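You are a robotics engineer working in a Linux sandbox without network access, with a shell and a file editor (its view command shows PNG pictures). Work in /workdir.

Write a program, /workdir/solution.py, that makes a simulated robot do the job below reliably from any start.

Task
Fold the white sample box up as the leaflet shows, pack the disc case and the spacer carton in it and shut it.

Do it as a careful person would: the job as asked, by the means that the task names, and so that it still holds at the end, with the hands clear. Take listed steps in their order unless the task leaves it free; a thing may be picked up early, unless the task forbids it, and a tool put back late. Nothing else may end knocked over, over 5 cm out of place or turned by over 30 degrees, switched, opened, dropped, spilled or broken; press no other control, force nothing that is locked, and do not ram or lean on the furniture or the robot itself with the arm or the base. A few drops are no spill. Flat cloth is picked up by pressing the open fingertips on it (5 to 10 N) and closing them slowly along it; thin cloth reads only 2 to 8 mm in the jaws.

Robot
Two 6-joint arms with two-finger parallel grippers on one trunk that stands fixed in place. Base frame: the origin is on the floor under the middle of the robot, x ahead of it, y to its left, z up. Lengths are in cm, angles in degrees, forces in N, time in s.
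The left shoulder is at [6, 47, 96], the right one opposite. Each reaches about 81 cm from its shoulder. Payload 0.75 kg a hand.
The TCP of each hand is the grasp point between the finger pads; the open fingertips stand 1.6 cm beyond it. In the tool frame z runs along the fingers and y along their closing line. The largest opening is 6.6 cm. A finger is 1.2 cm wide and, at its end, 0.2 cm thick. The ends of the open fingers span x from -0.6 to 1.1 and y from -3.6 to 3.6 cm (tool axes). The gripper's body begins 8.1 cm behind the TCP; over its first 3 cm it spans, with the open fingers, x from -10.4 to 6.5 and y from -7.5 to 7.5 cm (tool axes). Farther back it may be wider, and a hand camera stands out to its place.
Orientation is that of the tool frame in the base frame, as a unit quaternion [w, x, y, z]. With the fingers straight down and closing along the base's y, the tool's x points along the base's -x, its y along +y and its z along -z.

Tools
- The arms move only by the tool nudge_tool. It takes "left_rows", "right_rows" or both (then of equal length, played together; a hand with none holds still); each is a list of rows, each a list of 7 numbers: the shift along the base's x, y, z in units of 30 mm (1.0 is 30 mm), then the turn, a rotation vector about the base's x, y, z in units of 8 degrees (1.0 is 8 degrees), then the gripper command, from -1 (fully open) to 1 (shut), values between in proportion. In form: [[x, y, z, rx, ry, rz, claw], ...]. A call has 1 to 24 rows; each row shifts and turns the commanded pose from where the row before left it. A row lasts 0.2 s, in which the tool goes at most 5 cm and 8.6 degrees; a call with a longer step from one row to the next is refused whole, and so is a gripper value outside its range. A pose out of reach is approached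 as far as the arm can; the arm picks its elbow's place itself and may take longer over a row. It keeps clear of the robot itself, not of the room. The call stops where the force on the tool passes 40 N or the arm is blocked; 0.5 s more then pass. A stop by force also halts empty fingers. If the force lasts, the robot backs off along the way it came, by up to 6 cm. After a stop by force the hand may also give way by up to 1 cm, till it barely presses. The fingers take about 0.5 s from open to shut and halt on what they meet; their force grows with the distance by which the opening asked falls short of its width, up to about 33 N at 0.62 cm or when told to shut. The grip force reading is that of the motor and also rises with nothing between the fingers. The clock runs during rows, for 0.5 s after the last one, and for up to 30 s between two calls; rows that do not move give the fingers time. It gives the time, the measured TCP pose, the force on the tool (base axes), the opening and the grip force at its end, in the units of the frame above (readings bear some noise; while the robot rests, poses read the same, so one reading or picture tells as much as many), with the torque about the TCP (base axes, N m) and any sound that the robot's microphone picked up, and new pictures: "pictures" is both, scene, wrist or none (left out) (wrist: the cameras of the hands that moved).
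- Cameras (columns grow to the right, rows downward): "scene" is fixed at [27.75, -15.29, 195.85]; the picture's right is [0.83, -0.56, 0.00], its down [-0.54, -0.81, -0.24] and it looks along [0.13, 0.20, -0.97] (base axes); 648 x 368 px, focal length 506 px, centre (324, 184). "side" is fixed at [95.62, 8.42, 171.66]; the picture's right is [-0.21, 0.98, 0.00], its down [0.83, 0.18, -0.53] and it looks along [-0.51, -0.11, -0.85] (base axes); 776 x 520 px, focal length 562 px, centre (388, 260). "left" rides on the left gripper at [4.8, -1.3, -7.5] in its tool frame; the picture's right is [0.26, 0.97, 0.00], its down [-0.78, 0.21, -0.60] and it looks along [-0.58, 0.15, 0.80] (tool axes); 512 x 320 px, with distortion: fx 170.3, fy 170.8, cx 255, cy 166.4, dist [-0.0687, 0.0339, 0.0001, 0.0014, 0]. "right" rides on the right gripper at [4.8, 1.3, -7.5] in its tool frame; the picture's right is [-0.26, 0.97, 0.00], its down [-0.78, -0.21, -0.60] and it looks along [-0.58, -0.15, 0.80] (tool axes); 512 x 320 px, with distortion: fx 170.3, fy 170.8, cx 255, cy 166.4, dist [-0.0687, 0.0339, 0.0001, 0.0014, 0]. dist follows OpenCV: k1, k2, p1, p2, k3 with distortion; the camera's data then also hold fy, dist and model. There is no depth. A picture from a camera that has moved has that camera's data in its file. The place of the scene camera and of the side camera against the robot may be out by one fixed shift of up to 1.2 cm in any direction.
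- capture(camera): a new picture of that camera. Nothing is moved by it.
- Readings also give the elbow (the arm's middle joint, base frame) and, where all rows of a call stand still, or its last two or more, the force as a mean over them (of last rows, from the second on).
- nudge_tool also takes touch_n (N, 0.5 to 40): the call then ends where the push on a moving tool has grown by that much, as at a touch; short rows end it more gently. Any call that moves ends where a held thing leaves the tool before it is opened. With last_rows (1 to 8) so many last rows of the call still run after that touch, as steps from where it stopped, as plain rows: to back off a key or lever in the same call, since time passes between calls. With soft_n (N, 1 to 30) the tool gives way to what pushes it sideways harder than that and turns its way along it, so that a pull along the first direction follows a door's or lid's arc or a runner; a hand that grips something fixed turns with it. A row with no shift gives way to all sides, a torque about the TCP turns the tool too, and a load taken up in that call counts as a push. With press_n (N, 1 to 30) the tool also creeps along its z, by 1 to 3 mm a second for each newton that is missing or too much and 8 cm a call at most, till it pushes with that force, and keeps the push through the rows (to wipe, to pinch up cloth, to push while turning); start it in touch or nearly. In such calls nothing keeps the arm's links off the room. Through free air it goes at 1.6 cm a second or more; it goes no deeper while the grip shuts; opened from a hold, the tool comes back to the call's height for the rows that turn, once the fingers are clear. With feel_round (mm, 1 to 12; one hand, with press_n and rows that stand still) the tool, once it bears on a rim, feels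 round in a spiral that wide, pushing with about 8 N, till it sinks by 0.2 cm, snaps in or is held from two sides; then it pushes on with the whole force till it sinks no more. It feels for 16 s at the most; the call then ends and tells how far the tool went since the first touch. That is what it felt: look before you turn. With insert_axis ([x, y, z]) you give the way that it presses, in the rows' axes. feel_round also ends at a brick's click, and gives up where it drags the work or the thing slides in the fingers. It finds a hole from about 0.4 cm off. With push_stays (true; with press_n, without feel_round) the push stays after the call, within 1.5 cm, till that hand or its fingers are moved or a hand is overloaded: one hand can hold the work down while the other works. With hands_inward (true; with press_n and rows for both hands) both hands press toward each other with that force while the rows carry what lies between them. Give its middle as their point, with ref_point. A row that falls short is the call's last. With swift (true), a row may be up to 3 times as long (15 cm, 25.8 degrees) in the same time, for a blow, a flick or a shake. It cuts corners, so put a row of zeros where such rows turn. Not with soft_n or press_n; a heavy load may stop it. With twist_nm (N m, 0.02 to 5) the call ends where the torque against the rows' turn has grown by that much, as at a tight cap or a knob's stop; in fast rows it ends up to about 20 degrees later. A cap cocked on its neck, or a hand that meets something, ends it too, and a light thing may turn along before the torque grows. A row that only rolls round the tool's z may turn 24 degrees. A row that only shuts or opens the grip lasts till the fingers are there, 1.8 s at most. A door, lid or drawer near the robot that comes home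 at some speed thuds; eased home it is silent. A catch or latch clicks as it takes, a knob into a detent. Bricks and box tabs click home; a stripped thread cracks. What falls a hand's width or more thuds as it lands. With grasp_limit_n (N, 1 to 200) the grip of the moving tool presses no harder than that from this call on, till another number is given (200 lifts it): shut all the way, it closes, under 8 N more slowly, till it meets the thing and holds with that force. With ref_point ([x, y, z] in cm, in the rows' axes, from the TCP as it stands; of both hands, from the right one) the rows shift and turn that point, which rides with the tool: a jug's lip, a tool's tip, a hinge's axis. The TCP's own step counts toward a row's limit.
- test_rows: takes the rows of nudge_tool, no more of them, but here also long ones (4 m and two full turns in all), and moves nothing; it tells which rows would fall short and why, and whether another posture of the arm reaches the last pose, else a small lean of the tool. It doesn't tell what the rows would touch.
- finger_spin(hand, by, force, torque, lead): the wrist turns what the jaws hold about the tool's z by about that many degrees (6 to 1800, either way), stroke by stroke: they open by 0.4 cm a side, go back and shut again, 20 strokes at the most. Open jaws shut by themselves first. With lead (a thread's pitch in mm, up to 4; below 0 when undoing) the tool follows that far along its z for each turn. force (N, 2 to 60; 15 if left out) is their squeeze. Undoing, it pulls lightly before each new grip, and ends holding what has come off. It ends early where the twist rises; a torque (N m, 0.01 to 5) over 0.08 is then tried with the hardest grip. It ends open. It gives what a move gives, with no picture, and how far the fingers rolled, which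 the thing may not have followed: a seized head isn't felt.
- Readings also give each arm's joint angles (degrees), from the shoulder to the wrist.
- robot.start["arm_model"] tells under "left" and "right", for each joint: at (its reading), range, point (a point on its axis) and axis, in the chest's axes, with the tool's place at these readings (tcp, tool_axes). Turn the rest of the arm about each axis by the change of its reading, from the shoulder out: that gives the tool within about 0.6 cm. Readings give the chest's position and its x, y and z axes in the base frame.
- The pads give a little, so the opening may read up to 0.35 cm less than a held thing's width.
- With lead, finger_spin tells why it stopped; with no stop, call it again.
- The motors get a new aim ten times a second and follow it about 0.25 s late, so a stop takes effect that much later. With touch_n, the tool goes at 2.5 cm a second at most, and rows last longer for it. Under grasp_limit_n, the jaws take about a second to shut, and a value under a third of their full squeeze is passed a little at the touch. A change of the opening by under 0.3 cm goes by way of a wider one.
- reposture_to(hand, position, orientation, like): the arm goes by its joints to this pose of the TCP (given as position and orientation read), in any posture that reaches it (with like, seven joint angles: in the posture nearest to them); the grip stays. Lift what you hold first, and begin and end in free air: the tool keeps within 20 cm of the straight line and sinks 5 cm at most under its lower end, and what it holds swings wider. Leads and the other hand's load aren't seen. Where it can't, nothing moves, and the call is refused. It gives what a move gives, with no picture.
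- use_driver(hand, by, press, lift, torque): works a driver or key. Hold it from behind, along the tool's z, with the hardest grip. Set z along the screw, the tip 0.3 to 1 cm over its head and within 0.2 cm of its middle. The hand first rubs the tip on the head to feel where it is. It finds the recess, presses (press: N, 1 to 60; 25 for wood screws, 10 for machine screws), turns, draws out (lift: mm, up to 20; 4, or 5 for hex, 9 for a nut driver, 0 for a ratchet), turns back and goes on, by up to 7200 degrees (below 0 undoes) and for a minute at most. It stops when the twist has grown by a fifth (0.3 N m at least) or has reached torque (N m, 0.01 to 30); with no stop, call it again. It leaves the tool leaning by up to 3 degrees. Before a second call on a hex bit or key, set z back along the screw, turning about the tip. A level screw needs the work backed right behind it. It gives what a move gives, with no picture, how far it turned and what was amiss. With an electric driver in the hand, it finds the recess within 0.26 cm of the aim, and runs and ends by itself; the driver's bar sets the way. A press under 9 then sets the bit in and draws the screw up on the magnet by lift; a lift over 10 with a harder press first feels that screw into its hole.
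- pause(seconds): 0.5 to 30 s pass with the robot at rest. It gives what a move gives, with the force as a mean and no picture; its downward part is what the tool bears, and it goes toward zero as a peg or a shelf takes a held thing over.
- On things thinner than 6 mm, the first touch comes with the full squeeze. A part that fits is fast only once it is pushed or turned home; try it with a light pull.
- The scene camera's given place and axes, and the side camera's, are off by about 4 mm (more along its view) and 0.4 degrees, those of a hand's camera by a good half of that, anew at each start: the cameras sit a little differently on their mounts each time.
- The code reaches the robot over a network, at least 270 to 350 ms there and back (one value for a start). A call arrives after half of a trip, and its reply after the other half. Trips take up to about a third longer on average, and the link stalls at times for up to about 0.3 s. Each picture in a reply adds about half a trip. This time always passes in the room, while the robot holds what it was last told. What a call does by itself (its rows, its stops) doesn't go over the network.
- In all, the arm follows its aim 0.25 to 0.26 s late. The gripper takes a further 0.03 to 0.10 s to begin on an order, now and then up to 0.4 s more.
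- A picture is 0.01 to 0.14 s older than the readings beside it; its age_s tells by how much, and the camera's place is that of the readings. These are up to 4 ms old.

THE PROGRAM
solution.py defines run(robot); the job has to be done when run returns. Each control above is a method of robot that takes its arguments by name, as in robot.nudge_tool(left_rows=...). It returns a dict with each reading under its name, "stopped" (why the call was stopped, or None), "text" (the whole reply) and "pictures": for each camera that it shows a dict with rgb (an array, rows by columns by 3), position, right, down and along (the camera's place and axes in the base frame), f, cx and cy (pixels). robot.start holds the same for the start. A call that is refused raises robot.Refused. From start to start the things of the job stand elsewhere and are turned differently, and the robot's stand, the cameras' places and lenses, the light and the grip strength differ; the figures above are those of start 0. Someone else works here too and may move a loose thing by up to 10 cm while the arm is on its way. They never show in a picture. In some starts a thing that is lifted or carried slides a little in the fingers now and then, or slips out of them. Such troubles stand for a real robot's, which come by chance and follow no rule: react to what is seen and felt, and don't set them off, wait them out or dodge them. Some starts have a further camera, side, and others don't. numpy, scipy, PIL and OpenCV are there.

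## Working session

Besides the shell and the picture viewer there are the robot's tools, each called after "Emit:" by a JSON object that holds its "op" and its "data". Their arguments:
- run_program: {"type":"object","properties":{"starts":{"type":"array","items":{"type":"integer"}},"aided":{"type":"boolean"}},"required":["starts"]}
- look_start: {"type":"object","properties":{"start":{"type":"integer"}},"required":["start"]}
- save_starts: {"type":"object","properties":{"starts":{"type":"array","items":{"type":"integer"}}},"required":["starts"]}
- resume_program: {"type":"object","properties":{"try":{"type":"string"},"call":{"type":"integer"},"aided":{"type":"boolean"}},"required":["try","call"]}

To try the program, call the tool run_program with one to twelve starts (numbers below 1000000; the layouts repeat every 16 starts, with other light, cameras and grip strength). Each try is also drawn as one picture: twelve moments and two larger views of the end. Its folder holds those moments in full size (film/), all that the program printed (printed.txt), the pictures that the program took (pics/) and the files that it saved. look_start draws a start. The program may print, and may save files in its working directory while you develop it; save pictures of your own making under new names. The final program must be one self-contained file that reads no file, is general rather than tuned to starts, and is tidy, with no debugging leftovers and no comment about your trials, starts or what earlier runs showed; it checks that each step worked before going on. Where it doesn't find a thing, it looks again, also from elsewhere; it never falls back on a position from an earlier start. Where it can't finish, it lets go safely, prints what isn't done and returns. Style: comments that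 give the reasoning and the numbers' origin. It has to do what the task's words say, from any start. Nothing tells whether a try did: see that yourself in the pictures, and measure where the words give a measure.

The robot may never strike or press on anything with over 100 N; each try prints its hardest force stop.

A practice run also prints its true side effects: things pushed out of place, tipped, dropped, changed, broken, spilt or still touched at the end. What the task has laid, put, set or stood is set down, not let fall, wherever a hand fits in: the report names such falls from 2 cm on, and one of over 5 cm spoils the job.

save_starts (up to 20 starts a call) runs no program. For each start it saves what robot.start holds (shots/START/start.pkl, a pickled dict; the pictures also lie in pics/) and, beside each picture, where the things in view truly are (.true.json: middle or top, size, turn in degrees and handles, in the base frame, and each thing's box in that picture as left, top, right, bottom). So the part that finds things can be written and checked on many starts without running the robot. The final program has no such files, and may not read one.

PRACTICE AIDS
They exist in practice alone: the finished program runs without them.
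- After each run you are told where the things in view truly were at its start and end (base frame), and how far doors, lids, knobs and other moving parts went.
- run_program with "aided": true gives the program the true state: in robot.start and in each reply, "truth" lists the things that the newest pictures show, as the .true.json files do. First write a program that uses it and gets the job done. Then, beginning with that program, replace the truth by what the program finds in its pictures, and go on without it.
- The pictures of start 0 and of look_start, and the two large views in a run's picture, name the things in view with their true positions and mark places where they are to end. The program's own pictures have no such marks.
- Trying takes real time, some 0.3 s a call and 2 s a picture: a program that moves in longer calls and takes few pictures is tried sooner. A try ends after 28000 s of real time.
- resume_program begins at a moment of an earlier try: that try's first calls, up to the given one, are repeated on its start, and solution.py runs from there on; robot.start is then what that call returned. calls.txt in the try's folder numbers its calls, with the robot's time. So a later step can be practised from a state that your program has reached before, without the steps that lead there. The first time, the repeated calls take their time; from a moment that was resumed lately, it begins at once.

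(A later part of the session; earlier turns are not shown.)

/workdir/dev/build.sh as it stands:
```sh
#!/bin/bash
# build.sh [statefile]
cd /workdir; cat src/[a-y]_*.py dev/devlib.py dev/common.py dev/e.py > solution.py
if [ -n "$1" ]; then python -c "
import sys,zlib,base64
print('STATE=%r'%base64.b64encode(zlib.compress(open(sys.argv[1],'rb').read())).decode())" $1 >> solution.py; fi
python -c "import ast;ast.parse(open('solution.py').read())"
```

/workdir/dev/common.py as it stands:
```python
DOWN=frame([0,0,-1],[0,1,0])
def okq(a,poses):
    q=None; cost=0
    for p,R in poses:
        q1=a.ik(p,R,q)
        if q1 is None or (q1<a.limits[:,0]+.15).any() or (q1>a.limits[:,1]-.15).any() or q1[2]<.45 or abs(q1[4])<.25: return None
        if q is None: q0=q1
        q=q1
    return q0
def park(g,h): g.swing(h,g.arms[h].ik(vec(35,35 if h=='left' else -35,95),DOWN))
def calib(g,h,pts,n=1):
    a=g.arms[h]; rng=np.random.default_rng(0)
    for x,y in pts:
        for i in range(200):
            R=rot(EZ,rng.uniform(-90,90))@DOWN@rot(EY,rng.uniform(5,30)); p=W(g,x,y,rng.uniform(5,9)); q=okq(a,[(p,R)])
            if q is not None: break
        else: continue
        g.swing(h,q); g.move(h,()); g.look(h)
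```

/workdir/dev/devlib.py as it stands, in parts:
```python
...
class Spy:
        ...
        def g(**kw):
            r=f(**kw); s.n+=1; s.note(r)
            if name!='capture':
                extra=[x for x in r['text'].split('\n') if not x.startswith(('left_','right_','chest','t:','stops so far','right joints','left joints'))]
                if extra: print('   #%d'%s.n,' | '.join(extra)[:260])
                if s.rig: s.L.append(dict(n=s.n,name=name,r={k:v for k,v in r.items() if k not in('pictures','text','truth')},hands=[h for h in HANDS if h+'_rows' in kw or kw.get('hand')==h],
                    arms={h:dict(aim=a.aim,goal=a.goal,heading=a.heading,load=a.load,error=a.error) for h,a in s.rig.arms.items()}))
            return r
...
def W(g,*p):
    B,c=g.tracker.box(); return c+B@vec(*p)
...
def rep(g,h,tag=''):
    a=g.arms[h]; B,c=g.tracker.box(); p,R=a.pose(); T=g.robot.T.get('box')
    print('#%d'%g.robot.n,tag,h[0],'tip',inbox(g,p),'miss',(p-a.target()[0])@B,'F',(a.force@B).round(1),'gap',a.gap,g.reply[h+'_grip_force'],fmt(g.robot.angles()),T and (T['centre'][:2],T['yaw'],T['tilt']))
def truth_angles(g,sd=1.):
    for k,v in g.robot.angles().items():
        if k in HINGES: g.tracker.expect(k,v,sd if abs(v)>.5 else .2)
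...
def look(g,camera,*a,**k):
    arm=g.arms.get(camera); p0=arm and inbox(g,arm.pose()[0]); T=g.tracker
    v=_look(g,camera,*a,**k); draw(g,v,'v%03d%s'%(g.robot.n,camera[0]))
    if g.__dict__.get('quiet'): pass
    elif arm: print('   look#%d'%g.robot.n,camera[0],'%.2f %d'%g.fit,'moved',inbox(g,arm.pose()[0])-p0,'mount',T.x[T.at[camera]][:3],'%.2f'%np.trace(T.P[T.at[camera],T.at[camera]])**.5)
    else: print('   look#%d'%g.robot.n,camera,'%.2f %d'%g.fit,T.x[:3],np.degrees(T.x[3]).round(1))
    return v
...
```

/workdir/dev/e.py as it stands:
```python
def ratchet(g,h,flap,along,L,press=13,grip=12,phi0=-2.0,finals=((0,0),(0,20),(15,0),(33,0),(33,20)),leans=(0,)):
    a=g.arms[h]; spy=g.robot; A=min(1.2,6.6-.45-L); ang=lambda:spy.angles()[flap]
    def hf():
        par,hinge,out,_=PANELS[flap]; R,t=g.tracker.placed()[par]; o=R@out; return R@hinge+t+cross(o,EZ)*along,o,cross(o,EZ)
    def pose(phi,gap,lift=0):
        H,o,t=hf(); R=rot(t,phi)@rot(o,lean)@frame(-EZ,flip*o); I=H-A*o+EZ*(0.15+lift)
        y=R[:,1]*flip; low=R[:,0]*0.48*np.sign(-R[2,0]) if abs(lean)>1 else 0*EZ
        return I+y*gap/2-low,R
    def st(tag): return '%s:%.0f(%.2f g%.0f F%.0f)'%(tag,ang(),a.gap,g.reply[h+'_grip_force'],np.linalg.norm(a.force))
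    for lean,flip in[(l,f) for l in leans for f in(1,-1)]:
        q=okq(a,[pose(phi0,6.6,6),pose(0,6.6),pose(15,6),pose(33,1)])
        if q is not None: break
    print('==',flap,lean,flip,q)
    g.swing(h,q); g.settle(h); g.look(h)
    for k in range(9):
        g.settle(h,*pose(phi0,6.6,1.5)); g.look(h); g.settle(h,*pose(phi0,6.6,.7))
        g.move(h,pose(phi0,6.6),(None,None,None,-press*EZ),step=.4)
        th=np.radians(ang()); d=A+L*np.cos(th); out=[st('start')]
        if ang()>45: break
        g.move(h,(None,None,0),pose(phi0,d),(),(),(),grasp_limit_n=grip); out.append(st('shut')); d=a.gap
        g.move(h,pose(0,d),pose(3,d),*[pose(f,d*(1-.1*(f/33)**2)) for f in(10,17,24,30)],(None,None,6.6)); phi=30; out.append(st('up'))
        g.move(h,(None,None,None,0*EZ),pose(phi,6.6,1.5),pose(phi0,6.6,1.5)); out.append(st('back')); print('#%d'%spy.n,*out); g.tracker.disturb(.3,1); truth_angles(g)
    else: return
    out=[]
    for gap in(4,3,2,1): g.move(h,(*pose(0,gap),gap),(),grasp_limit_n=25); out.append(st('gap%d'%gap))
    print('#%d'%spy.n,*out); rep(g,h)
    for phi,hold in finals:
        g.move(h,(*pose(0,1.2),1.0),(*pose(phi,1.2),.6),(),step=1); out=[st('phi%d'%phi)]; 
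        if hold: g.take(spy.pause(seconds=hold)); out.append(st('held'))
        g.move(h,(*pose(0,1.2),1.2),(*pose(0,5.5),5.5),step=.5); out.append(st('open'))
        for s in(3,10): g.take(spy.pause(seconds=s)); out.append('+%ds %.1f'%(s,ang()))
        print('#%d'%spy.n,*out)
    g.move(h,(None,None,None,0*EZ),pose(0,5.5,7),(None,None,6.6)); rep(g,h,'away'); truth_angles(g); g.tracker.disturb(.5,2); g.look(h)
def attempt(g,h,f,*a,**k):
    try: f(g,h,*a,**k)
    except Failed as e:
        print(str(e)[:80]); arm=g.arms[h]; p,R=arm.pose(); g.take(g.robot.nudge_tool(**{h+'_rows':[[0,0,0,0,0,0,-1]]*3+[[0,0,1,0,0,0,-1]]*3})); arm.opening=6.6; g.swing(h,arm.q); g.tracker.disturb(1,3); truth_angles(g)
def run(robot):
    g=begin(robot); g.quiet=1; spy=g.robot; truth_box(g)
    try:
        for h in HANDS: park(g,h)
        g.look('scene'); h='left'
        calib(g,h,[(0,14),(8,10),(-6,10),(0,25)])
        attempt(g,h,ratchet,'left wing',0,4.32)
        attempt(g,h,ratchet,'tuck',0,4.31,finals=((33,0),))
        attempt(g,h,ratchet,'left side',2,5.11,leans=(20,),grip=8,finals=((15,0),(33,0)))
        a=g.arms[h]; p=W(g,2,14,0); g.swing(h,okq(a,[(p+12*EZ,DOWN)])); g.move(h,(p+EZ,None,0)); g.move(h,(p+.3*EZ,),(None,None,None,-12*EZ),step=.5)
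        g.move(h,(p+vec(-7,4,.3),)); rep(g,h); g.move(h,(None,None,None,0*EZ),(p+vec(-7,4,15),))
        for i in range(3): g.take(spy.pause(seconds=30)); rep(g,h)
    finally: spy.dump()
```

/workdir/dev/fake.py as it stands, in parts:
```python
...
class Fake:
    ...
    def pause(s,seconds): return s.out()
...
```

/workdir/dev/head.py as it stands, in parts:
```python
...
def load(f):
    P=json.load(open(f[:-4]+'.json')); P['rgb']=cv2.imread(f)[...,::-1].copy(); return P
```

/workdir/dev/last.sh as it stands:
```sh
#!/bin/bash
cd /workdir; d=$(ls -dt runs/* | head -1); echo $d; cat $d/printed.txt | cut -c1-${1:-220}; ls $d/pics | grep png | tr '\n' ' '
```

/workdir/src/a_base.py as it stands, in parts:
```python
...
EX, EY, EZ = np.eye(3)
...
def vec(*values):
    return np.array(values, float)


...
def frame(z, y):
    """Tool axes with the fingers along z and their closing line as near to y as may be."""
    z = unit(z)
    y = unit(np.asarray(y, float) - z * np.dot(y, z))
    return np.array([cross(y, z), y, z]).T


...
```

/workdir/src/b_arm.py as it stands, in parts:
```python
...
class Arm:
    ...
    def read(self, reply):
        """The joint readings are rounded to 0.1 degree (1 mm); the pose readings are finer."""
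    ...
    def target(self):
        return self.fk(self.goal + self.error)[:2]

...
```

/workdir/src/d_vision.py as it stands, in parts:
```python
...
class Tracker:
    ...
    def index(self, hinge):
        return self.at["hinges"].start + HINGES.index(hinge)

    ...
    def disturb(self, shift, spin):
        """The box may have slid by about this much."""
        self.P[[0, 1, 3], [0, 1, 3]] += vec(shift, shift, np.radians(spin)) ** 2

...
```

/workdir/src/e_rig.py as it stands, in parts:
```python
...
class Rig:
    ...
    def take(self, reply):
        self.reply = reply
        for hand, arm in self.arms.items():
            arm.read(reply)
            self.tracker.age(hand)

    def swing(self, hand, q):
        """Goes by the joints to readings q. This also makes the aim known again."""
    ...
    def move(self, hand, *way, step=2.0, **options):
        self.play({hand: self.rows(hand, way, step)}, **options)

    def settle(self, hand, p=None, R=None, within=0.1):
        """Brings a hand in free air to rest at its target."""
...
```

```bash
cd /workdir; python - <<'E'
s=open('dev/e.py').read()
a=s.index("    for k in range(9):"); b=s.index("    else: return")
s=s[:a]+'''    for k in range(9):
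        th=np.radians(ang()); d=A+L*np.cos(th); f0=min(0,phi0+.6*ang())
        g.settle(h,*pose(f0,6.6,1.5)); g.look(h); g.settle(h,*pose(f0,6.6,.7))
        g.move(h,pose(f0,6.6),(None,None,None,-press*EZ),step=.4)
        out=['f0 %.1f d %.2f'%(f0,d),st('start')]; phi=f0
        if ang()>50: break
        g.move(h,(None,None,d-1.5),pose(f0,(d+6.6)/2),pose(f0,d),(),(),(),grasp_limit_n=grip); out.append(st('shut'))
        if a.gap<d-1.3: phi0-=.7
        elif a.gap<d-.8 and th<.1: phi0+=.6
        else:
            d=min(d,a.gap+.1)
            for ps in(f0+np.array([.5,1,1.5,2,3,5]),(7,11,15),(19,23),(27,31)):
                g.move(h,*[pose(f,d*(1-.05*(f/33)**2)) for f in ps]); phi=ps[-1]; out.append(st('%d'%phi))
                if a.gap<d-1.3: break
        d=a.gap; g.move(h,(None,None,None,-5*EZ),*[(*pose(phi,x),x) for x in np.linspace(d,6.6,4)[1:]],(None,None,None,0*EZ),pose(phi,6.6,1.5),pose(phi0,6.6,1.5)); out.append(st('back')); print('#%d'%spy.n,*out); g.tracker.disturb(.3,1); truth_angles(g)
'''+s[b:]
s=s.replace("press=13,grip=12,phi0=-2.0","press=18,grip=6,phi0=-1.8").replace("leans=(20,),grip=8,","leans=(20,),phi0=-1.2,").replace("attempt(g,h,ratchet,'tuck',0,4.31,finals=((33,0),))","").replace("vec(-7,4,","vec(-9,6,").replace("range(3): g.take","range(1): g.take")
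open('dev/e.py','w').write(s)
E
dev/build.sh; python dev/fake.py 13 | grep -v '^#' | tail
```

```text
== left wing 0 1 [ 0.6   0.27  2.11 -0.03  0.74  2.25]
== left side 20 1 [0.86 0.54 1.69 0.32 0.65 2.25]
```

Emit:
{"op": "run_program", "data": {"starts": [13], "aided": true}}

```text
start 13: the program ran to its end; ended at 328 s after 143 calls; force stops 1, the hardest at 40 N; side effects: none; picture: runs/022_start13/film.png
truly, at the start (base frame, cm): white sample box middle [47.1, 4.7, 74.1], turned 3.0 degrees; disc case middle [39.6, -33.0, 75.1], turned -32.0 degrees; white sample box inside top [47.1, 4.9, 74.3], turned 3.0 degrees; spacer carton middle [52.2, -33.0, 75.1], turned 98.0 degrees; white sample box left side middle [35.4, 4.2, 74.1], turned to 0.0 degrees (shut 90.0, open 0.0); white sample box left back ear middle [34.9, 15.8, 74.1], turned to 0.0 degrees (shut 90.0, open 0.0); white sample box left front ear middle [36.0, -7.6, 74.1], turned to -0.0 degrees (shut 90.0, open 0.0); white sample box back wall middle [46.6, 16.4, 74.1], turned to -0.0 degrees (shut 90.0, open 0.0); white sample box front wall middle [47.7, -7.0, 74.1], turned to -0.0 degrees (shut 90.0, open 0.0); white sample box inner wall middle [47.9, -12.7, 74.1], turned to -0.0 degrees (shut 90.0, open 0.0); white sample box wall top middle [47.8, -9.9, 74.1], turned to -0.0 degrees (shut 90.0, open 0.0); white sample box left lid wing middle [35.4, 27.5, 74.1], turned to 0.0 degrees (shut 90.0, open 0.0); white sample box right side middle [58.8, 5.2, 74.1], turned to 0.0 degrees (shut 90.0, open 0.0); white sample box lid middle [46.1, 27.6, 74.1], turned to 0.0 degrees (shut 90.0, open 0.0); white sample box right back ear middle [58.3, 16.9, 74.1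], turned to 0.0 degrees (shut 90.0, open 0.0); white sample box right front ear middle [59.3, -6.5, 74.1], turned to -0.0 degrees (shut 90.0, open 0.0)
truly, at the end (base frame, cm): white sample box middle [45.3, 7.1, 74.2], turned 6.0 degrees; disc case middle [39.6, -33.0, 75.1], turned -32.0 degrees; white sample box inside top [45.3, 7.3, 74.3], turned 6.0 degrees; spacer carton middle [52.2, -33.0, 75.1], turned 98.0 degrees; white sample box back wall middle [44.1, 18.8, 74.2], turned to -0.0 degrees (shut 90.0, open 0.0); white sample box lid middle [43.0, 30.0, 74.1], turned to 0.0 degrees (shut 90.0, open 0.0); white sample box left lid wing middle [32.3, 29.2, 74.2], turned to 0.5 degrees (shut 90.0, open 0.0); white sample box left back ear middle [32.5, 17.6, 74.2], turned to 0.2 degrees (shut 90.0, open 0.0); white sample box right lid wing middle [53.6, 31.4, 74.2], turned to 0.5 degrees (shut 90.0, open 0.0); white sample box right back ear middle [55.8, 19.9, 74.2], turned to 0.2 degrees (shut 90.0, open 0.0); white sample box lid flap middle [41.9, 40.7, 74.2], turned to 0.6 degrees (shut 90.0, open 0.0); white sample box left side middle [33.6, 6.0, 74.2], turned to 0.2 degrees (shut 90.0, open 0.0); white sample box right side middle [56.9, 8.3, 74.2], turned to 0.2 degrees (shut 90.0, open 0.0); white sample box front wall middle [46.4, -4.5, 74.2], turned to -0.0 degrees (shut 90.0, open 0.0); white sample box left front ear middle [34.8, -5.7, 74.2], turned to 0.3 degrees (shut 90.0, open 0.0); white sample box inner wall middle [47.0, -10.2, 74.2], turned to 0.0 degrees (shut 90.0, open 0.0)
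truly, parts that move: white sample box left side turns from 90 (shut) to 0 (open) degrees: 0 at the start, 0 to 6.8 on the way, 0.2 at the end; white sample box left back ear turns from 90 (shut) to 0 (open) degrees: 0 at the start, 0 to 0.3 on the way, 0.2 at the end; white sample box left front ear turns from 90 (shut) to 0 (open) degrees: -0 at the start, -0 to 0.3 on the way, 0.3 at the end; white sample box back wall turns from 90 (shut) to 0 (open) degrees: -0 at the start, -0.3 to 0.1 on the way, -0 at the end; white sample box front wall turns from 90 (shut) to 0 (open) degrees: -0 at the start, -0 to 0.3 on the way, -0 at the end; white sample box inner wall turns from 90 (shut) to 0 (open) degrees: -0 at the start, -0 to -0 on the way, 0 at the end; white sample box wall top turns from 90 (shut) to 0 (open) degrees: -0 at the start, -0 to -0 on the way, 0 at the end; white sample box left lid wing turns from 90 (shut) to 0 (open) degrees: 0 at the start, 0 to 7.1 on the way, 0.5 at the end
== left wing 0 1 [ 0.59  0.27  2.11 -0.03  0.74  2.22]
   #31 stopped in row 4 (left hand): the force on the tool passed its limit at 40 N (the readings are from after the stop); the commanded pose is now the measured one
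the arm was stopped: stopped in row 4 (left hand): the force on the tool passed 
== left side 20 1 [0.86 0.54 1.69 0.33 0.65 2.23]
#49 f0 -1.1 d 6.15 start:0(6.56 g0 F23) shut:0(6.04 g7 F19) 3:6(6.00 g7 F18) 15:0(4.80 g0 F15) back:0(6.56 g0 F2)
#60 f0 -1.1 d 6.15 start:0(6.56 g0 F18) shut:0(6.04 g5 F17) 3:6(6.00 g4 F19) 15:1(4.88 g1 F16) 23:1(4.56 g0 F16) back:1(6.56 g0 F1)
#69 f0 -0.7 d 6.15 start:1(6.56 g0 F19) shut:1(6.04 g6 F18) 4:7(6.00 g6 F19) 15:0(4.84 g0 F19) 23:0(4.60 g0 F18) back:0(6.60 g0 F1)
#79 f0 -1.1 d 6.15 start:0(6.52 g0 F23) shut:0(6.12 g6 F21) 3:6(6.08 g5 F19) 15:0(4.84 g0 F14) back:0(6.60 g0 F2)
#88 f0 -1.1 d 6.15 start:0(6.60 g0 F18) shut:0(6.12 g4 F20) 3:5(6.08 g6 F18) 15:1(4.88 g1 F15) 23:1(4.64 g0 F15) back:1(6.60 g0 F1)
#101 f0 -0.8 d 6.15 start:1(6.56 g0 F18) shut:1(6.00 g4 F19) 4:6(5.96 g4 F18) 15:0(4.84 g1 F15) 23:0(4.64 g0 F17) back:0(6.60 g0 F1)
#113 f0 -1.1 d 6.15 start:0(6.56 g0 F19) shut:0(6.32 g2 F18) 3:6(6.08 g6 F16) 15:0(5.04 g0 F19) 23:0(4.52 g0 F17) back:0(6.60 g0 F1)
#128 f0 -1.1 d 6.15 start:0(6.56 g0 F20) shut:0(6.04 g5 F20) 3:5(6.04 g4 F19) 15:0(4.84 g0 F14) 23:0(4.60 g0 F16) back:0(6.60 g0 F3)
#137 f0 -0.9 d 6.15 start:0(6.56 g0 F18) shut:1(6.04 g6 F17) 4:6(6.00 g5 F21) 15:0(4.80 g0 F15) back:0(6.56 g0 F2)
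#141  l tip [-6.56 20.11  0.37] miss [ 0.1  -0.37  0.07] F [ 2.4 -3.4 10.3] gap 0.0 2.1  ([45.3, 7.1], 6.0, 0)
#143  l tip [-6.72 20.37 15.  ] miss [-0.06 -0.11 -0.  ] F [-0.2 -0.2  0.3] gap 0.0 2.2  ([45.3, 7.1], 6.0, 0)
```

```bash
cd /workdir; dev/last.sh 260 | head -12
```

```text
runs/022_start13
== left wing 0 1 [ 0.59  0.27  2.11 -0.03  0.74  2.22]
   #31 stopped in row 4 (left hand): the force on the tool passed its limit at 40 N (the readings are from after the stop); the commanded pose is now the measured one
the arm was stopped: stopped in row 4 (left hand): the force on the tool passed 
== left side 20 1 [0.86 0.54 1.69 0.33 0.65 2.23]
#49 f0 -1.1 d 6.15 start:0(6.56 g0 F23) shut:0(6.04 g7 F19) 3:6(6.00 g7 F18) 15:0(4.80 g0 F15) back:0(6.56 g0 F2)
#60 f0 -1.1 d 6.15 start:0(6.56 g0 F18) shut:0(6.04 g5 F17) 3:6(6.00 g4 F19) 15:1(4.88 g1 F16) 23:1(4.56 g0 F16) back:1(6.56 g0 F1)
#69 f0 -0.7 d 6.15 start:1(6.56 g0 F19) shut:1(6.04 g6 F18) 4:7(6.00 g6 F19) 15:0(4.84 g0 F19) 23:0(4.60 g0 F18) back:0(6.60 g0 F1)
#79 f0 -1.1 d 6.15 start:0(6.52 g0 F23) shut:0(6.12 g6 F21) 3:6(6.08 g5 F19) 15:0(4.84 g0 F14) back:0(6.60 g0 F2)
#88 f0 -1.1 d 6.15 start:0(6.60 g0 F18) shut:0(6.12 g4 F20) 3:5(6.08 g6 F18) 15:1(4.88 g1 F15) 23:1(4.64 g0 F15) back:1(6.60 g0 F1)
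#101 f0 -0.8 d 6.15 start:1(6.56 g0 F18) shut:1(6.00 g4 F19) 4:6(5.96 g4 F18) 15:0(4.84 g1 F15) 23:0(4.64 g0 F17) back:0(6.60 g0 F1)
#113 f0 -1.1 d 6.15 start:0(6.56 g0 F19) shut:0(6.32 g2 F18) 3:6(6.08 g6 F16) 15:0(5.04 g0 F19) 23:0(4.52 g0 F17) back:0(6.60 g0 F1)
```

```bash
cd /workdir; python -c "
import pickle
am,L=pickle.load(open('runs/022_start13/log.pkl','rb'))
for l in L:
    if 22<l['n']<33 or 41<l['n']<50: r=l['r']; print(l['n'],r['left_position'],r['left_force'],r['left_moment'],r['left_opening'],r['left_grip_force'],l['arms']['left']['load'])
"; sed -n 28,32p runs/022*/calls.txt | cut -c1-700
```

```text
23 [35.14, 27.79, 76.46] [-1.1, 0.3, -0.4] [0.01, 0.02, 0.06] 6.6 0.1 [0. 0. 0.]
24 [35.3, 27.51, 76.56] [0.6, -0.1, -0.7] [-0.02, -0.09, 0.0] 6.6 0.0 [0. 0. 0.]
25 [35.11, 27.62, 76.46] [-0.1, -0.4, -1.0] [-0.04, -0.1, -0.01] 6.6 0.2 [0. 0. 0.]
26 [35.09, 27.66, 75.87] [-3.5, 2.3, 23.1] [-0.03, -0.74, 0.02] 6.56 0.1 [  0.   0. -18.]
27 [35.57, 27.73, 75.91] [-5.1, 1.1, 22.9] [-0.09, -0.57, 0.01] 5.28 6.8 [  0.   0. -18.]
28 [35.71, 27.65, 76.15] [-2.5, 1.6, 19.5] [-0.02, -0.6, 0.01] 5.24 6.0 [  0.   0. -18.]
29 [36.59, 27.58, 76.56] [0.5, -1.1, 13.8] [-0.11, -0.38, 0.02] 4.24 0.1 [  0.   0. -18.]
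30 [36.93, 27.59, 76.79] [1.6, -2.7, 13.8] [-0.09, -0.12, 0.0] 3.88 0.1 [  0.   0. -18.]
31 [36.22, 27.4, 77.38] [-2.1, 1.2, 7.4] [0.02, -0.29, 0.01] 6.48 0.1 [0. 0. 0.]
32 [36.15, 27.47, 85.61] [-0.4, -0.7, -2.3] [-0.03, -0.06, -0.01] 6.56 0.0 [0. 0. 0.]
42 [36.07, 6.6, 77.55] [0.9, -0.9, -1.4] [0.03, 0.04, -0.03] 6.56 0.0 [0. 0. 0.]
44 [35.97, 6.74, 76.68] [0.9, -1.0, 0.0] [-0.01, 0.02, 0.02] 6.56 0.0 [0. 0. 0.]
45 [35.98, 6.88, 76.06] [-3.6, 1.6, 22.2] [-0.08, -0.82, 0.08] 6.56 0.0 [  0.   0. -18.]
46 [36.17, 6.89, 76.08] [-0.3, 0.0, 18.9] [-0.04, -0.4, -0.09] 6.04 7.4 [  0.   0. -18.]
47 [36.3, 6.85, 76.4] [-2.2, 0.7, 17.4] [-0.11, -0.72, 0.14] 6.0 6.6 [  0.   0. -18.]
48 [37.09, 6.89, 76.86] [2.6, -4.8, 13.9] [-0.18, -0.4, -0.11] 4.8 0.0 [  0.   0. -18.]
49 [35.99, 6.65, 77.55] [1.8, -0.2, -0.4] [0.07, 0.07, -0.01] 6.56 0.1 [0. 0. 0.]
28 46.0 s nudge_tool
29 47.9 s nudge_tool
30 50.1 s nudge_tool
31 51.7 s nudge_tool
32 54.0 s nudge_tool
```

```bash
cd /workdir; python - <<'E'
s=open('dev/e.py').read()
s=s.replace("press=18,grip=6,phi0=-1.8","press=24,grip=13,phi0=-1.6").replace("in(f0+np.array([.5,1,1.5,2,3,5]),(7,11,15),(19,23),(27,31))","in(f0+np.array([.5,1,2,4,7]),(8,10),(12,14),(17,20),(23,26),(29,32))")
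s=s.replace("d=a.gap; g.move(h,(None,None,None,-5*EZ),*[(*pose(phi,x),x) for x in np.linspace(d,6.6,4)[1:]],(None,None,None,0*EZ),pose(phi,6.6,1.5),pose(phi0,6.6,1.5))","d=a.gap; g.move(h,(*pose(phi,d),None,0*EZ),(*pose(phi,d,.3),d+.5),(*pose(phi,d+1,1),6.6),pose(phi,6.6,1.5),pose(phi0,6.6,1.5))")
s=s.replace("range(9)","range(7)").replace("if a.gap<d-1.3: break","if g.reply[h+'_grip_force']<3: break").replace("return '%s:%.0f(%.2f g%.0f F%.0f)'","return '%s:%.0f(%.1f g%.0f F%.0f)'")
s=s.replace("g.move(h,(p+vec(-9,6,.3),))","g.move(h,(p+vec(-9,6,.3),)); g.move(h,(p+vec(-13,8,.3),))").replace("vec(-9,6,15)","vec(-13,8,15)")
open('dev/e.py','w').write(s)
E
dev/build.sh; python dev/fake.py 13 | grep -v '^#' | tail
```

```text
== left wing 0 1 [ 0.6   0.27  2.1  -0.03  0.75  2.24]
== left side 20 1 [0.86 0.54 1.69 0.32 0.65 2.25]
```

Emit:
{"op": "run_program", "data": {"starts": [13], "aided": true}}

```text
start 13: the program ran to its end; ended at 388 s after 179 calls; force stops 0; side effects: none; picture: runs/023_start13/film.png
truly, at the start (base frame, cm): white sample box middle [47.1, 4.7, 74.1], turned 3.0 degrees; disc case middle [39.6, -33.0, 75.1], turned -32.0 degrees; white sample box inside top [47.1, 4.9, 74.3], turned 3.0 degrees; spacer carton middle [52.2, -33.0, 75.1], turned 98.0 degrees; white sample box left side middle [35.4, 4.2, 74.1], turned to 0.0 degrees (shut 90.0, open 0.0); white sample box left back ear middle [34.9, 15.8, 74.1], turned to 0.0 degrees (shut 90.0, open 0.0); white sample box left front ear middle [36.0, -7.6, 74.1], turned to -0.0 degrees (shut 90.0, open 0.0); white sample box back wall middle [46.6, 16.4, 74.1], turned to -0.0 degrees (shut 90.0, open 0.0); white sample box front wall middle [47.7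, -7.0, 74.1], turned to -0.0 degrees (shut 90.0, open 0.0); white sample box inner wall middle [47.9, -12.7, 74.1], turned to -0.0 degrees (shut 90.0, open 0.0); white sample box wall top middle [47.8, -9.9, 74.1], turned to -0.0 degrees (shut 90.0, open 0.0); white sample box left lid wing middle [35.4, 27.5, 74.1], turned to 0.0 degrees (shut 90.0, open 0.0); white sample box right side middle [58.8, 5.2, 74.1], turned to 0.0 degrees (shut 90.0, open 0.0); white sample box lid middle [46.1, 27.6, 74.1], turned to 0.0 degrees (shut 90.0, open 0.0); white sample box right back ear middle [58.3, 16.9, 74.1], turned to 0.0 degrees (shut 90.0, open 0.0); white sample box right front ear middle [59.3, -6.5, 74.1], turned to -0.0 degrees (shut 90.0, open 0.0)
truly, at the end (base frame, cm): white sample box middle [45.5, 7.6, 74.2], turned 5.0 degrees; disc case middle [39.6, -33.0, 75.1], turned -32.0 degrees; white sample box inside top [45.4, 7.7, 74.3], turned 5.0 degrees; spacer carton middle [52.2, -33.0, 75.1], turned 98.0 degrees; white sample box left lid wing middle [32.9, 29.7, 75.2], turned to 31.4 degrees (shut 90.0, open 0.0); white sample box lid middle [43.3, 30.4, 74.1], turned to 0.0 degrees (shut 90.0, open 0.0); white sample box back wall middle [44.4, 19.2, 74.2], turned to -0.0 degrees (shut 90.0, open 0.0); white sample box left back ear middle [32.7, 18.1, 74.2], turned to 0.4 degrees (shut 90.0, open 0.0); white sample box lid flap middle [42.3, 41.1, 74.2], turned to 0.6 degrees (shut 90.0, open 0.0); white sample box right lid wing middle [53.9, 31.7, 74.2], turned to 0.7 degrees (shut 90.0, open 0.0); white sample box right back ear middle [56.0, 20.3, 74.2], turned to 0.2 degrees (shut 90.0, open 0.0); white sample box left side middle [33.8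, 6.5, 74.2], turned to 0.3 degrees (shut 90.0, open 0.0); white sample box right side middle [57.1, 8.6, 74.2], turned to 0.3 degrees (shut 90.0, open 0.0); white sample box front wall middle [46.5, -4.1, 74.2], turned to -0.0 degrees (shut 90.0, open 0.0); white sample box left front ear middle [34.9, -5.2, 74.2], turned to 0.3 degrees (shut 90.0, open 0.0); white sample box inner wall middle [47.1, -9.8, 74.2], turned to 0.0 degrees (shut 90.0, open 0.0)
truly, parts that move: white sample box left side turns from 90 (shut) to 0 (open) degrees: 0 at the start, 0 to 14.6 on the way, 0.3 at the end; white sample box left back ear turns from 90 (shut) to 0 (open) degrees: 0 at the start, 0 to 0.4 on the way, 0.4 at the end; white sample box left front ear turns from 90 (shut) to 0 (open) degrees: -0 at the start, -0 to 0.3 on the way, 0.3 at the end; white sample box back wall turns from 90 (shut) to 0 (open) degrees: -0 at the start, -0.2 to 0.2 on the way, -0 at the end; white sample box front wall turns from 90 (shut) to 0 (open) degrees: -0 at the start, -0 to 0.3 on the way, -0 at the end; white sample box inner wall turns from 90 (shut) to 0 (open) degrees: -0 at the start, -0 to -0 on the way, 0 at the end; white sample box wall top turns from 90 (shut) to 0 (open) degrees: -0 at the start, -0 to -0 on the way, 0 at the end; white sample box left lid wing turns from 90 (shut) to 0 (open) degrees: 0 at the start, 0 to 64.7 on the way, 31.4 at the end
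== left wing 0 1 [ 0.59  0.27  2.1  -0.02  0.75  2.22]
#30 f0 -1.6 d 5.52 start:0(6.6 g0 F21) shut:1(5.6 g12 F27) 5:10(5.6 g13 F27) 10:16(5.6 g11 F26) 14:22(5.5 g12 F28) 20:29(5.4 g11 F27) 26:37(5.4 g10 F26) 32:13(3.9 g0 F17) back:13(6.6 g0 F1)
#49 f0 0.0 d 5.40 start:13(6.5 g0 F29) shut:15(5.2 g12 F25) 7:23(5.1 g12 F26) 10:27(5.0 g11 F25) 14:32(5.0 g11 F27) 20:39(4.9 g10 F26) 26:47(4.8 g12 F29) 32:53(4.6 g10 F27) back:24(6.6 g0 F2)
#64 f0 0.0 d 5.15 start:24(6.6 g0 F26) shut:26(4.8 g12 F27) 7:35(4.7 g11 F27) 10:38(4.6 g11 F26) 14:44(4.6 g11 F25) 20:51(4.2 g10 F27) 26:58(4.1 g10 F26) 32:65(4.0 g6 F26) back:31(6.6 g0 F1)
#70 f0 0.0 d 4.89 start:31(6.6 g0 F23) shut:44(3.6 g3 F25) back:32(6.6 g0 F2)
#77 f0 0.0 d 4.87 start:32(6.6 g0 F24) shut:48(3.4 g3 F29) back:32(6.6 g0 F2)
#83 f0 0.0 d 4.87 start:32(6.6 g0 F23) shut:46(3.5 g2 F29) back:32(6.6 g0 F1)
#89 f0 0.0 d 4.87 start:32(6.6 g0 F24) shut:47(3.5 g3 F27) back:32(6.6 g0 F1)
== left side 20 1 [0.84 0.56 1.65 0.34 0.68 2.18]
#101 f0 -1.1 d 6.15 start:0(6.6 g0 F26) shut:0(6.1 g12 F24) 5:8(6.1 g10 F21) 10:0(4.7 g2 F19) back:0(6.6 g0 F1)
#114 f0 -1.1 d 6.15 start:0(6.5 g0 F27) shut:0(5.7 g11 F27) 5:8(5.7 g11 F23) 10:11(5.7 g12 F26) 14:0(4.6 g0 F20) back:0(6.6 g0 F1)
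#124 f0 -1.1 d 6.15 start:0(6.6 g0 F26) shut:0(5.6 g11 F28) 5:7(5.5 g12 F27) 10:11(5.5 g12 F25) 14:0(4.6 g0 F22) back:0(6.6 g0 F1)
#134 f0 -1.1 d 6.15 start:0(6.6 g0 F21) shut:0(5.4 g12 F29) 5:7(5.4 g11 F25) 10:10(5.4 g12 F25) 14:0(4.6 g0 F21) back:0(6.6 g0 F3)
#151 f0 -1.1 d 6.15 start:0(6.6 g0 F27) shut:0(5.4 g12 F24) 5:7(5.4 g12 F28) 10:11(5.4 g12 F26) 14:0(4.5 g0 F24) back:0(6.6 g0 F2)
#164 f0 -1.1 d 6.15 start:0(6.5 g0 F28) shut:0(5.4 g11 F26) 5:7(5.4 g12 F34) 10:11(5.4 g11 F31) 14:15(5.4 g11 F29) 20:0(4.5 g0 F25) back:0(6.6 g0 F2)
#172 f0 -1.1 d 6.15 start:0(6.6 g0 F27) shut:0(5.2 g10 F30) back:0(6.6 g0 F1)
#177  l tip [-10.67  22.07   0.32] miss [ 0.18 -0.17  0.02] F [ 0.9 -1.5  8.5] gap 0.0 6.4 LW=31 ([45.5, 7.5], 5.0, 0)
#179  l tip [-10.8   22.25  15.03] miss [0.04 0.01 0.03] F [ 0.1  0.2 -0.7] gap 0.0 7.4 LW=31 ([45.5, 7.6], 5.0, 0)
```

```bash
cd /workdir; dev/last.sh 260 | head -14
```

```text
runs/023_start13
== left wing 0 1 [ 0.59  0.27  2.1  -0.02  0.75  2.22]
#30 f0 -1.6 d 5.52 start:0(6.6 g0 F21) shut:1(5.6 g12 F27) 5:10(5.6 g13 F27) 10:16(5.6 g11 F26) 14:22(5.5 g12 F28) 20:29(5.4 g11 F27) 26:37(5.4 g10 F26) 32:13(3.9 g0 F17) back:13(6.6 g0 F1)
#49 f0 0.0 d 5.40 start:13(6.5 g0 F29) shut:15(5.2 g12 F25) 7:23(5.1 g12 F26) 10:27(5.0 g11 F25) 14:32(5.0 g11 F27) 20:39(4.9 g10 F26) 26:47(4.8 g12 F29) 32:53(4.6 g10 F27) back:24(6.6 g0 F2)
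#64 f0 0.0 d 5.15 start:24(6.6 g0 F26) shut:26(4.8 g12 F27) 7:35(4.7 g11 F27) 10:38(4.6 g11 F26) 14:44(4.6 g11 F25) 20:51(4.2 g10 F27) 26:58(4.1 g10 F26) 32:65(4.0 g6 F26) back:31(6.6 g0 F1)
#70 f0 0.0 d 4.89 start:31(6.6 g0 F23) shut:44(3.6 g3 F25) back:32(6.6 g0 F2)
#77 f0 0.0 d 4.87 start:32(6.6 g0 F24) shut:48(3.4 g3 F29) back:32(6.6 g0 F2)
#83 f0 0.0 d 4.87 start:32(6.6 g0 F23) shut:46(3.5 g2 F29) back:32(6.6 g0 F1)
#89 f0 0.0 d 4.87 start:32(6.6 g0 F24) shut:47(3.5 g3 F27) back:32(6.6 g0 F1)
== left side 20 1 [0.84 0.56 1.65 0.34 0.68 2.18]
#101 f0 -1.1 d 6.15 start:0(6.6 g0 F26) shut:0(6.1 g12 F24) 5:8(6.1 g10 F21) 10:0(4.7 g2 F19) back:0(6.6 g0 F1)
#114 f0 -1.1 d 6.15 start:0(6.5 g0 F27) shut:0(5.7 g11 F27) 5:8(5.7 g11 F23) 10:11(5.7 g12 F26) 14:0(4.6 g0 F20) back:0(6.6 g0 F1)
#124 f0 -1.1 d 6.15 start:0(6.6 g0 F26) shut:0(5.6 g11 F28) 5:7(5.5 g12 F27) 10:11(5.5 g12 F25) 14:0(4.6 g0 F22) back:0(6.6 g0 F1)
#134 f0 -1.1 d 6.15 start:0(6.6 g0 F21) shut:0(5.4 g12 F29) 5:7(5.4 g11 F25) 10:10(5.4 g12 F25) 14:0(4.6 g0 F21) back:0(6.6 g0 F3)
```

```bash
cd /workdir; python - <<'E'
s=open('dev/e.py').read()
s=s.replace("if ang()>50: break","if ang()>22: break").replace("in(f0+np.array([.5,1,2,4,7]),(8,10),(12,14),(17,20),(23,26),(29,32))","in(f0+np.array([.5,1,2,4,7,12,17]),(20,23,27))")
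a=s.index("    out=[]\n"); b=s.index("def attempt")
s=s[:a]+'''    out=[]
    for gap in(4,3,2,1): g.move(h,*[(*pose(0,x),x) for x in(gap+.5,gap)],(),grasp_limit_n=25); out.append(st('gap%d'%gap))
    print('#%d'%spy.n,*out); rep(g,h)
    for phi,hold in finals:
        g.move(h,(*pose(0,1.2),1.2,-10*EZ),(*pose(phi,1.2),.7),(),step=1); out=[st('phi%d'%phi)]; 
        if hold: g.take(spy.pause(seconds=hold)); out.append(st('held'))
        g.move(h,(*pose(0,1.2),1.2),(*pose(0,5.5),5.5),step=.5); out.append(st('open'))
        for s in(5,): g.take(spy.pause(seconds=s)); out.append('+%ds %.1f'%(s,ang()))
        print('#%d'%spy.n,*out)
    g.move(h,(None,None,None,0*EZ),pose(0,5.5,7),(None,None,6.6)); rep(g,h,'away'); truth_angles(g); g.tracker.disturb(.5,2); g.look(h)
    # fold on by pushing with shut fingers, the other hand holding
    H,o,t=hf(); r=g.arms['right']; P=W(g,3,10,.3); Rr=frame(vec(.45,.55,-.75),EX); g.swing('right',okq(r,[(P+8*EZ,Rr)])); g.move('right',(P+8*EZ,None,0),(P+EZ,)); g.move('right',(P+.2*EZ,),(None,None,None,-12*EZ),step=.5); rep(g,'right')
    for top in(125,150,175):
        R=frame(-EZ,o); g.move(h,(H+5.5*o+6*EZ,R,0),(H+5.5*o+EZ,)); out=[]
        for th in list(range(65,top,20))+[top]:
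            c,s=np.cos(np.radians(th)),np.sin(np.radians(th)); g.move(h,(H+(3.2*c+.5*s)*o+(3.2*s-.5*c)*EZ,),step=1); out.append(st('%d'%th))
        g.move(h,(a.target()[0]+6*EZ,)); print('#%d'%spy.n,*out,st('free'))
    g.move('right',(None,None,None,0*EZ),(P+8*EZ,)); g.take(spy.pause(seconds=30)); rep(g,h)
'''+s[b:]
a=s.index("        attempt(g,h,ratchet,'left side'"); b=s.index("    finally")
s=s[:a]+s[b:]
s=s.replace("finals=((0,0),(0,20),(15,0),(33,0),(33,20))","finals=((0,0),(0,20),(15,0),(33,0))").replace("g.look('scene'); h='left'","g.look('scene'); h='left'; calib(g,'right',[(0,-12),(-5,-8)]); park(g,'right')")
open('dev/e.py','w').write(s)
E
dev/build.sh; python dev/fake.py 13 30 | cut -c1-150 | tail -4
```

```text
#41 phi0:30(0.7 g0 F0) held:30(0.7 g0 F0) open:30(5.5 g0 F0) +5s 30.0
#44 phi15:30(0.7 g0 F0) open:30(5.5 g0 F0) +5s 30.0
#48 phi33:30(0.7 g0 F0) open:30(5.5 g0 F0) +5s 30.0
#49 away l tip [-10.2   23.02   7.24] miss [ 0.03  0.02 -0.06] F [-0.4  0.2 -0.2] gap 6.6 0.0 LS=30 LBE=30 LFE=30 back=30 front=30 inner=30 top=30 LW=Traceback (most recent call last):
  File "/workdir/dev/fake.py", line 32, in <module>
    run(Fake())
    ~~~^^^^^^^^
  File "<string>", line 832, in run
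  File "<string>", line 823, in attempt
  File "<string>", line 815, in ratchet
  File "<string>", line 624, in swing
TypeError: unsupported operand type(s) for -: 'NoneType' and 'float'
```

```bash
cd /workdir; python - <<'E'
s=open('dev/e.py').read()
a=s.index("    # fold on by"); b=s.index("def attempt")
s=s[:a]+'''    A=4.4
    for top in(125,145,165,178):
        g.settle(h,*pose(20,6.6,6)); g.look(h); g.move(h,pose(20,6.6,.7)); g.move(h,pose(20,6.6),(None,None,None,-12*EZ),step=.4); out=[st('in')]
        for th in list(range(85,top,20))+[top]:
            c,s=np.cos(np.radians(th)),np.sin(np.radians(th)); x,z=A+2.2*c+.15*s,2.2*s-.15*c-.15; gap=np.hypot(x,z); f=np.degrees(np.arctan2(z,x))
            g.move(h,(*pose(f,gap),gap),(),step=1); out.append(st('%d'%th))
        g.move(h,(*pose(f,gap),None,0*EZ),pose(f,gap,1.5),(*pose(20,6.6,3),6.6),pose(20,6.6,6)); print('#%d'%spy.n,*out,st('free')); truth_angles(g); g.tracker.disturb(.5,2)
    g.take(spy.pause(seconds=30)); rep(g,h); g.look(h)
'''+s[b:]
s=s.replace("; calib(g,'right',[(0,-12),(-5,-8)]); park(g,'right')","")
open('dev/e.py','w').write(s)
E
dev/build.sh; python dev/fake.py 13 30 | cut -c1-150 | tail -2
```

```text
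#78 in:30(6.6 g0 F0) 85:30(5.2 g0 F0) 105:30(4.5 g0 F0) 125:30(3.7 g0 F0) 145:30(3.0 g0 F0) 165:30(2.4 g0 F0) 178:30(2.2 g0 F0) free:30(6.6 g0 F0)
#79  l tip [-7.34 17.97 17.49] miss [ 0.04  0.03 -0.06] F [-0.4  0.2 -0.2] gap 6.6 0.0 LS=30 LBE=30 LFE=30 back=30 front=30 inner=30 top=30 LW=30 RS=3
```

Emit:
{"op": "run_program", "data": {"starts": [13], "aided": true}}

```text
start 13: the program ran to its end; ended at 49 s after 30 calls; force stops 1, the hardest at 40 N; side effects: none; picture: runs/024_start13/film.png
truly, at the start (base frame, cm): white sample box middle [47.1, 4.7, 74.1], turned 3.0 degrees; disc case middle [39.6, -33.0, 75.1], turned -32.0 degrees; white sample box inside top [47.1, 4.9, 74.3], turned 3.0 degrees; spacer carton middle [52.2, -33.0, 75.1], turned 98.0 degrees; white sample box left side middle [35.4, 4.2, 74.1], turned to 0.0 degrees (shut 90.0, open 0.0); white sample box left back ear middle [34.9, 15.8, 74.1], turned to 0.0 degrees (shut 90.0, open 0.0); white sample box left front ear middle [36.0, -7.6, 74.1], turned to -0.0 degrees (shut 90.0, open 0.0); white sample box back wall middle [46.6, 16.4, 74.1], turned to -0.0 degrees (shut 90.0, open 0.0); white sample box front wall middle [47.7, -7.0, 74.1], turned to -0.0 degrees (shut 90.0, open 0.0); white sample box inner wall middle [47.9, -12.7, 74.1], turned to -0.0 degrees (shut 90.0, open 0.0); white sample box wall top middle [47.8, -9.9, 74.1], turned to -0.0 degrees (shut 90.0, open 0.0); white sample box left lid wing middle [35.4, 27.5, 74.1], turned to 0.0 degrees (shut 90.0, open 0.0); white sample box right side middle [58.8, 5.2, 74.1], turned to 0.0 degrees (shut 90.0, open 0.0); white sample box lid middle [46.1, 27.6, 74.1], turned to 0.0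 degrees (shut 90.0, open 0.0); white sample box right back ear middle [58.3, 16.9, 74.1], turned to 0.0 degrees (shut 90.0, open 0.0); white sample box right front ear middle [59.3, -6.5, 74.1], turned to -0.0 degrees (shut 90.0, open 0.0)
truly, at the end (base frame, cm): white sample box middle [47.5, 4.6, 74.2], turned 2.0 degrees; disc case middle [39.6, -33.0, 75.1], turned -32.0 degrees; white sample box inside top [47.5, 4.7, 74.3], turned 2.0 degrees; spacer carton middle [52.2, -33.0, 75.1], turned 98.0 degrees; white sample box left lid wing middle [35.8, 27.3, 74.2], turned to 0.9 degrees (shut 90.0, open 0.0); white sample box lid middle [46.5, 27.5, 74.1], turned to 0.2 degrees (shut 90.0, open 0.0); white sample box left back ear middle [35.3, 15.7, 74.2], turned to -0.0 degrees (shut 90.0, open 0.0); white sample box lid flap middle [46.0, 38.2, 74.2], turned to 0.5 degrees (shut 90.0, open 0.0); white sample box back wall middle [47.0, 16.3, 74.2], turned to -0.2 degrees (shut 90.0, open 0.0); white sample box right lid wing middle [57.2, 28.3, 74.1], turned to 0.0 degrees (shut 90.0, open 0.0); white sample box left side middle [35.8, 4.1, 74.2], turned to 0.0 degrees (shut 90.0, open 0.0); white sample box right back ear middle [58.7, 16.7, 74.2], turned to -0.0 degrees (shut 90.0, open 0.0); white sample box right side middle [59.2, 5.1, 74.2], turned to 0.0 degrees (shut 90.0, open 0.0); white sample box inner wall middle [48.2, -12.9, 74.2], turned to 0.0 degrees (shut 90.0, open 0.0); white sample box left front ear middle [36.3, -7.7, 74.2], turned to 0.0 degrees (shut 90.0, open 0.0); white sample box wall top middle [48.1, -10.0, 74.1], turned to 0.0 degrees (shut 90.0, open 0.0)
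truly, parts that move: white sample box left side turns from 90 (shut) to 0 (open) degrees: 0 at the start, 0 to 0 on the way, 0 at the end; white sample box left back ear turns from 90 (shut) to 0 (open) degrees: 0 at the start, 0 to 0 on the way, -0 at the end; white sample box left front ear turns from 90 (shut) to 0 (open) degrees: -0 at the start, -0 to -0 on the way, 0 at the end; white sample box back wall turns from 90 (shut) to 0 (open) degrees: -0 at the start, -0.2 to -0 on the way, -0.2 at the end; white sample box front wall turns from 90 (shut) to 0 (open) degrees: -0 at the start, -0 to -0 on the way, -0 at the end; white sample box inner wall turns from 90 (shut) to 0 (open) degrees: -0 at the start, -0 to -0 on the way, 0 at the end; white sample box wall top turns from 90 (shut) to 0 (open) degrees: -0 at the start, -0 to -0 on the way, 0 at the end; white sample box left lid wing turns from 90 (shut) to 0 (open) degrees: 0 at the start, 0 to 1 on the way, 0.9 at the end
== left wing 0 1 [ 0.59  0.27  2.1  -0.02  0.75  2.22]
   #28 stopped in row 3 (left hand): the force on the tool passed its limit at 40 N (the readings are from after the stop); the commanded pose is now the measured one
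the arm was stopped: stopped in row 3 (left hand): the force on the tool passed
```

```bash
cd /workdir; python - <<'E'
s=open('dev/e.py').read()
s=s.replace("press=24,grip=13","press=19,grip=11").replace("    try: f(g,h,*a,**k)\n","    try: f(g,h,*a,**k); return True\n").replace("        attempt(g,h,ratchet,'left wing',0,4.32)","        for i in range(3):\n            if attempt(g,h,ratchet,'left wing',0,4.32): break")
open('dev/e.py','w').write(s)
E
dev/build.sh
```

```text
(no output)
```

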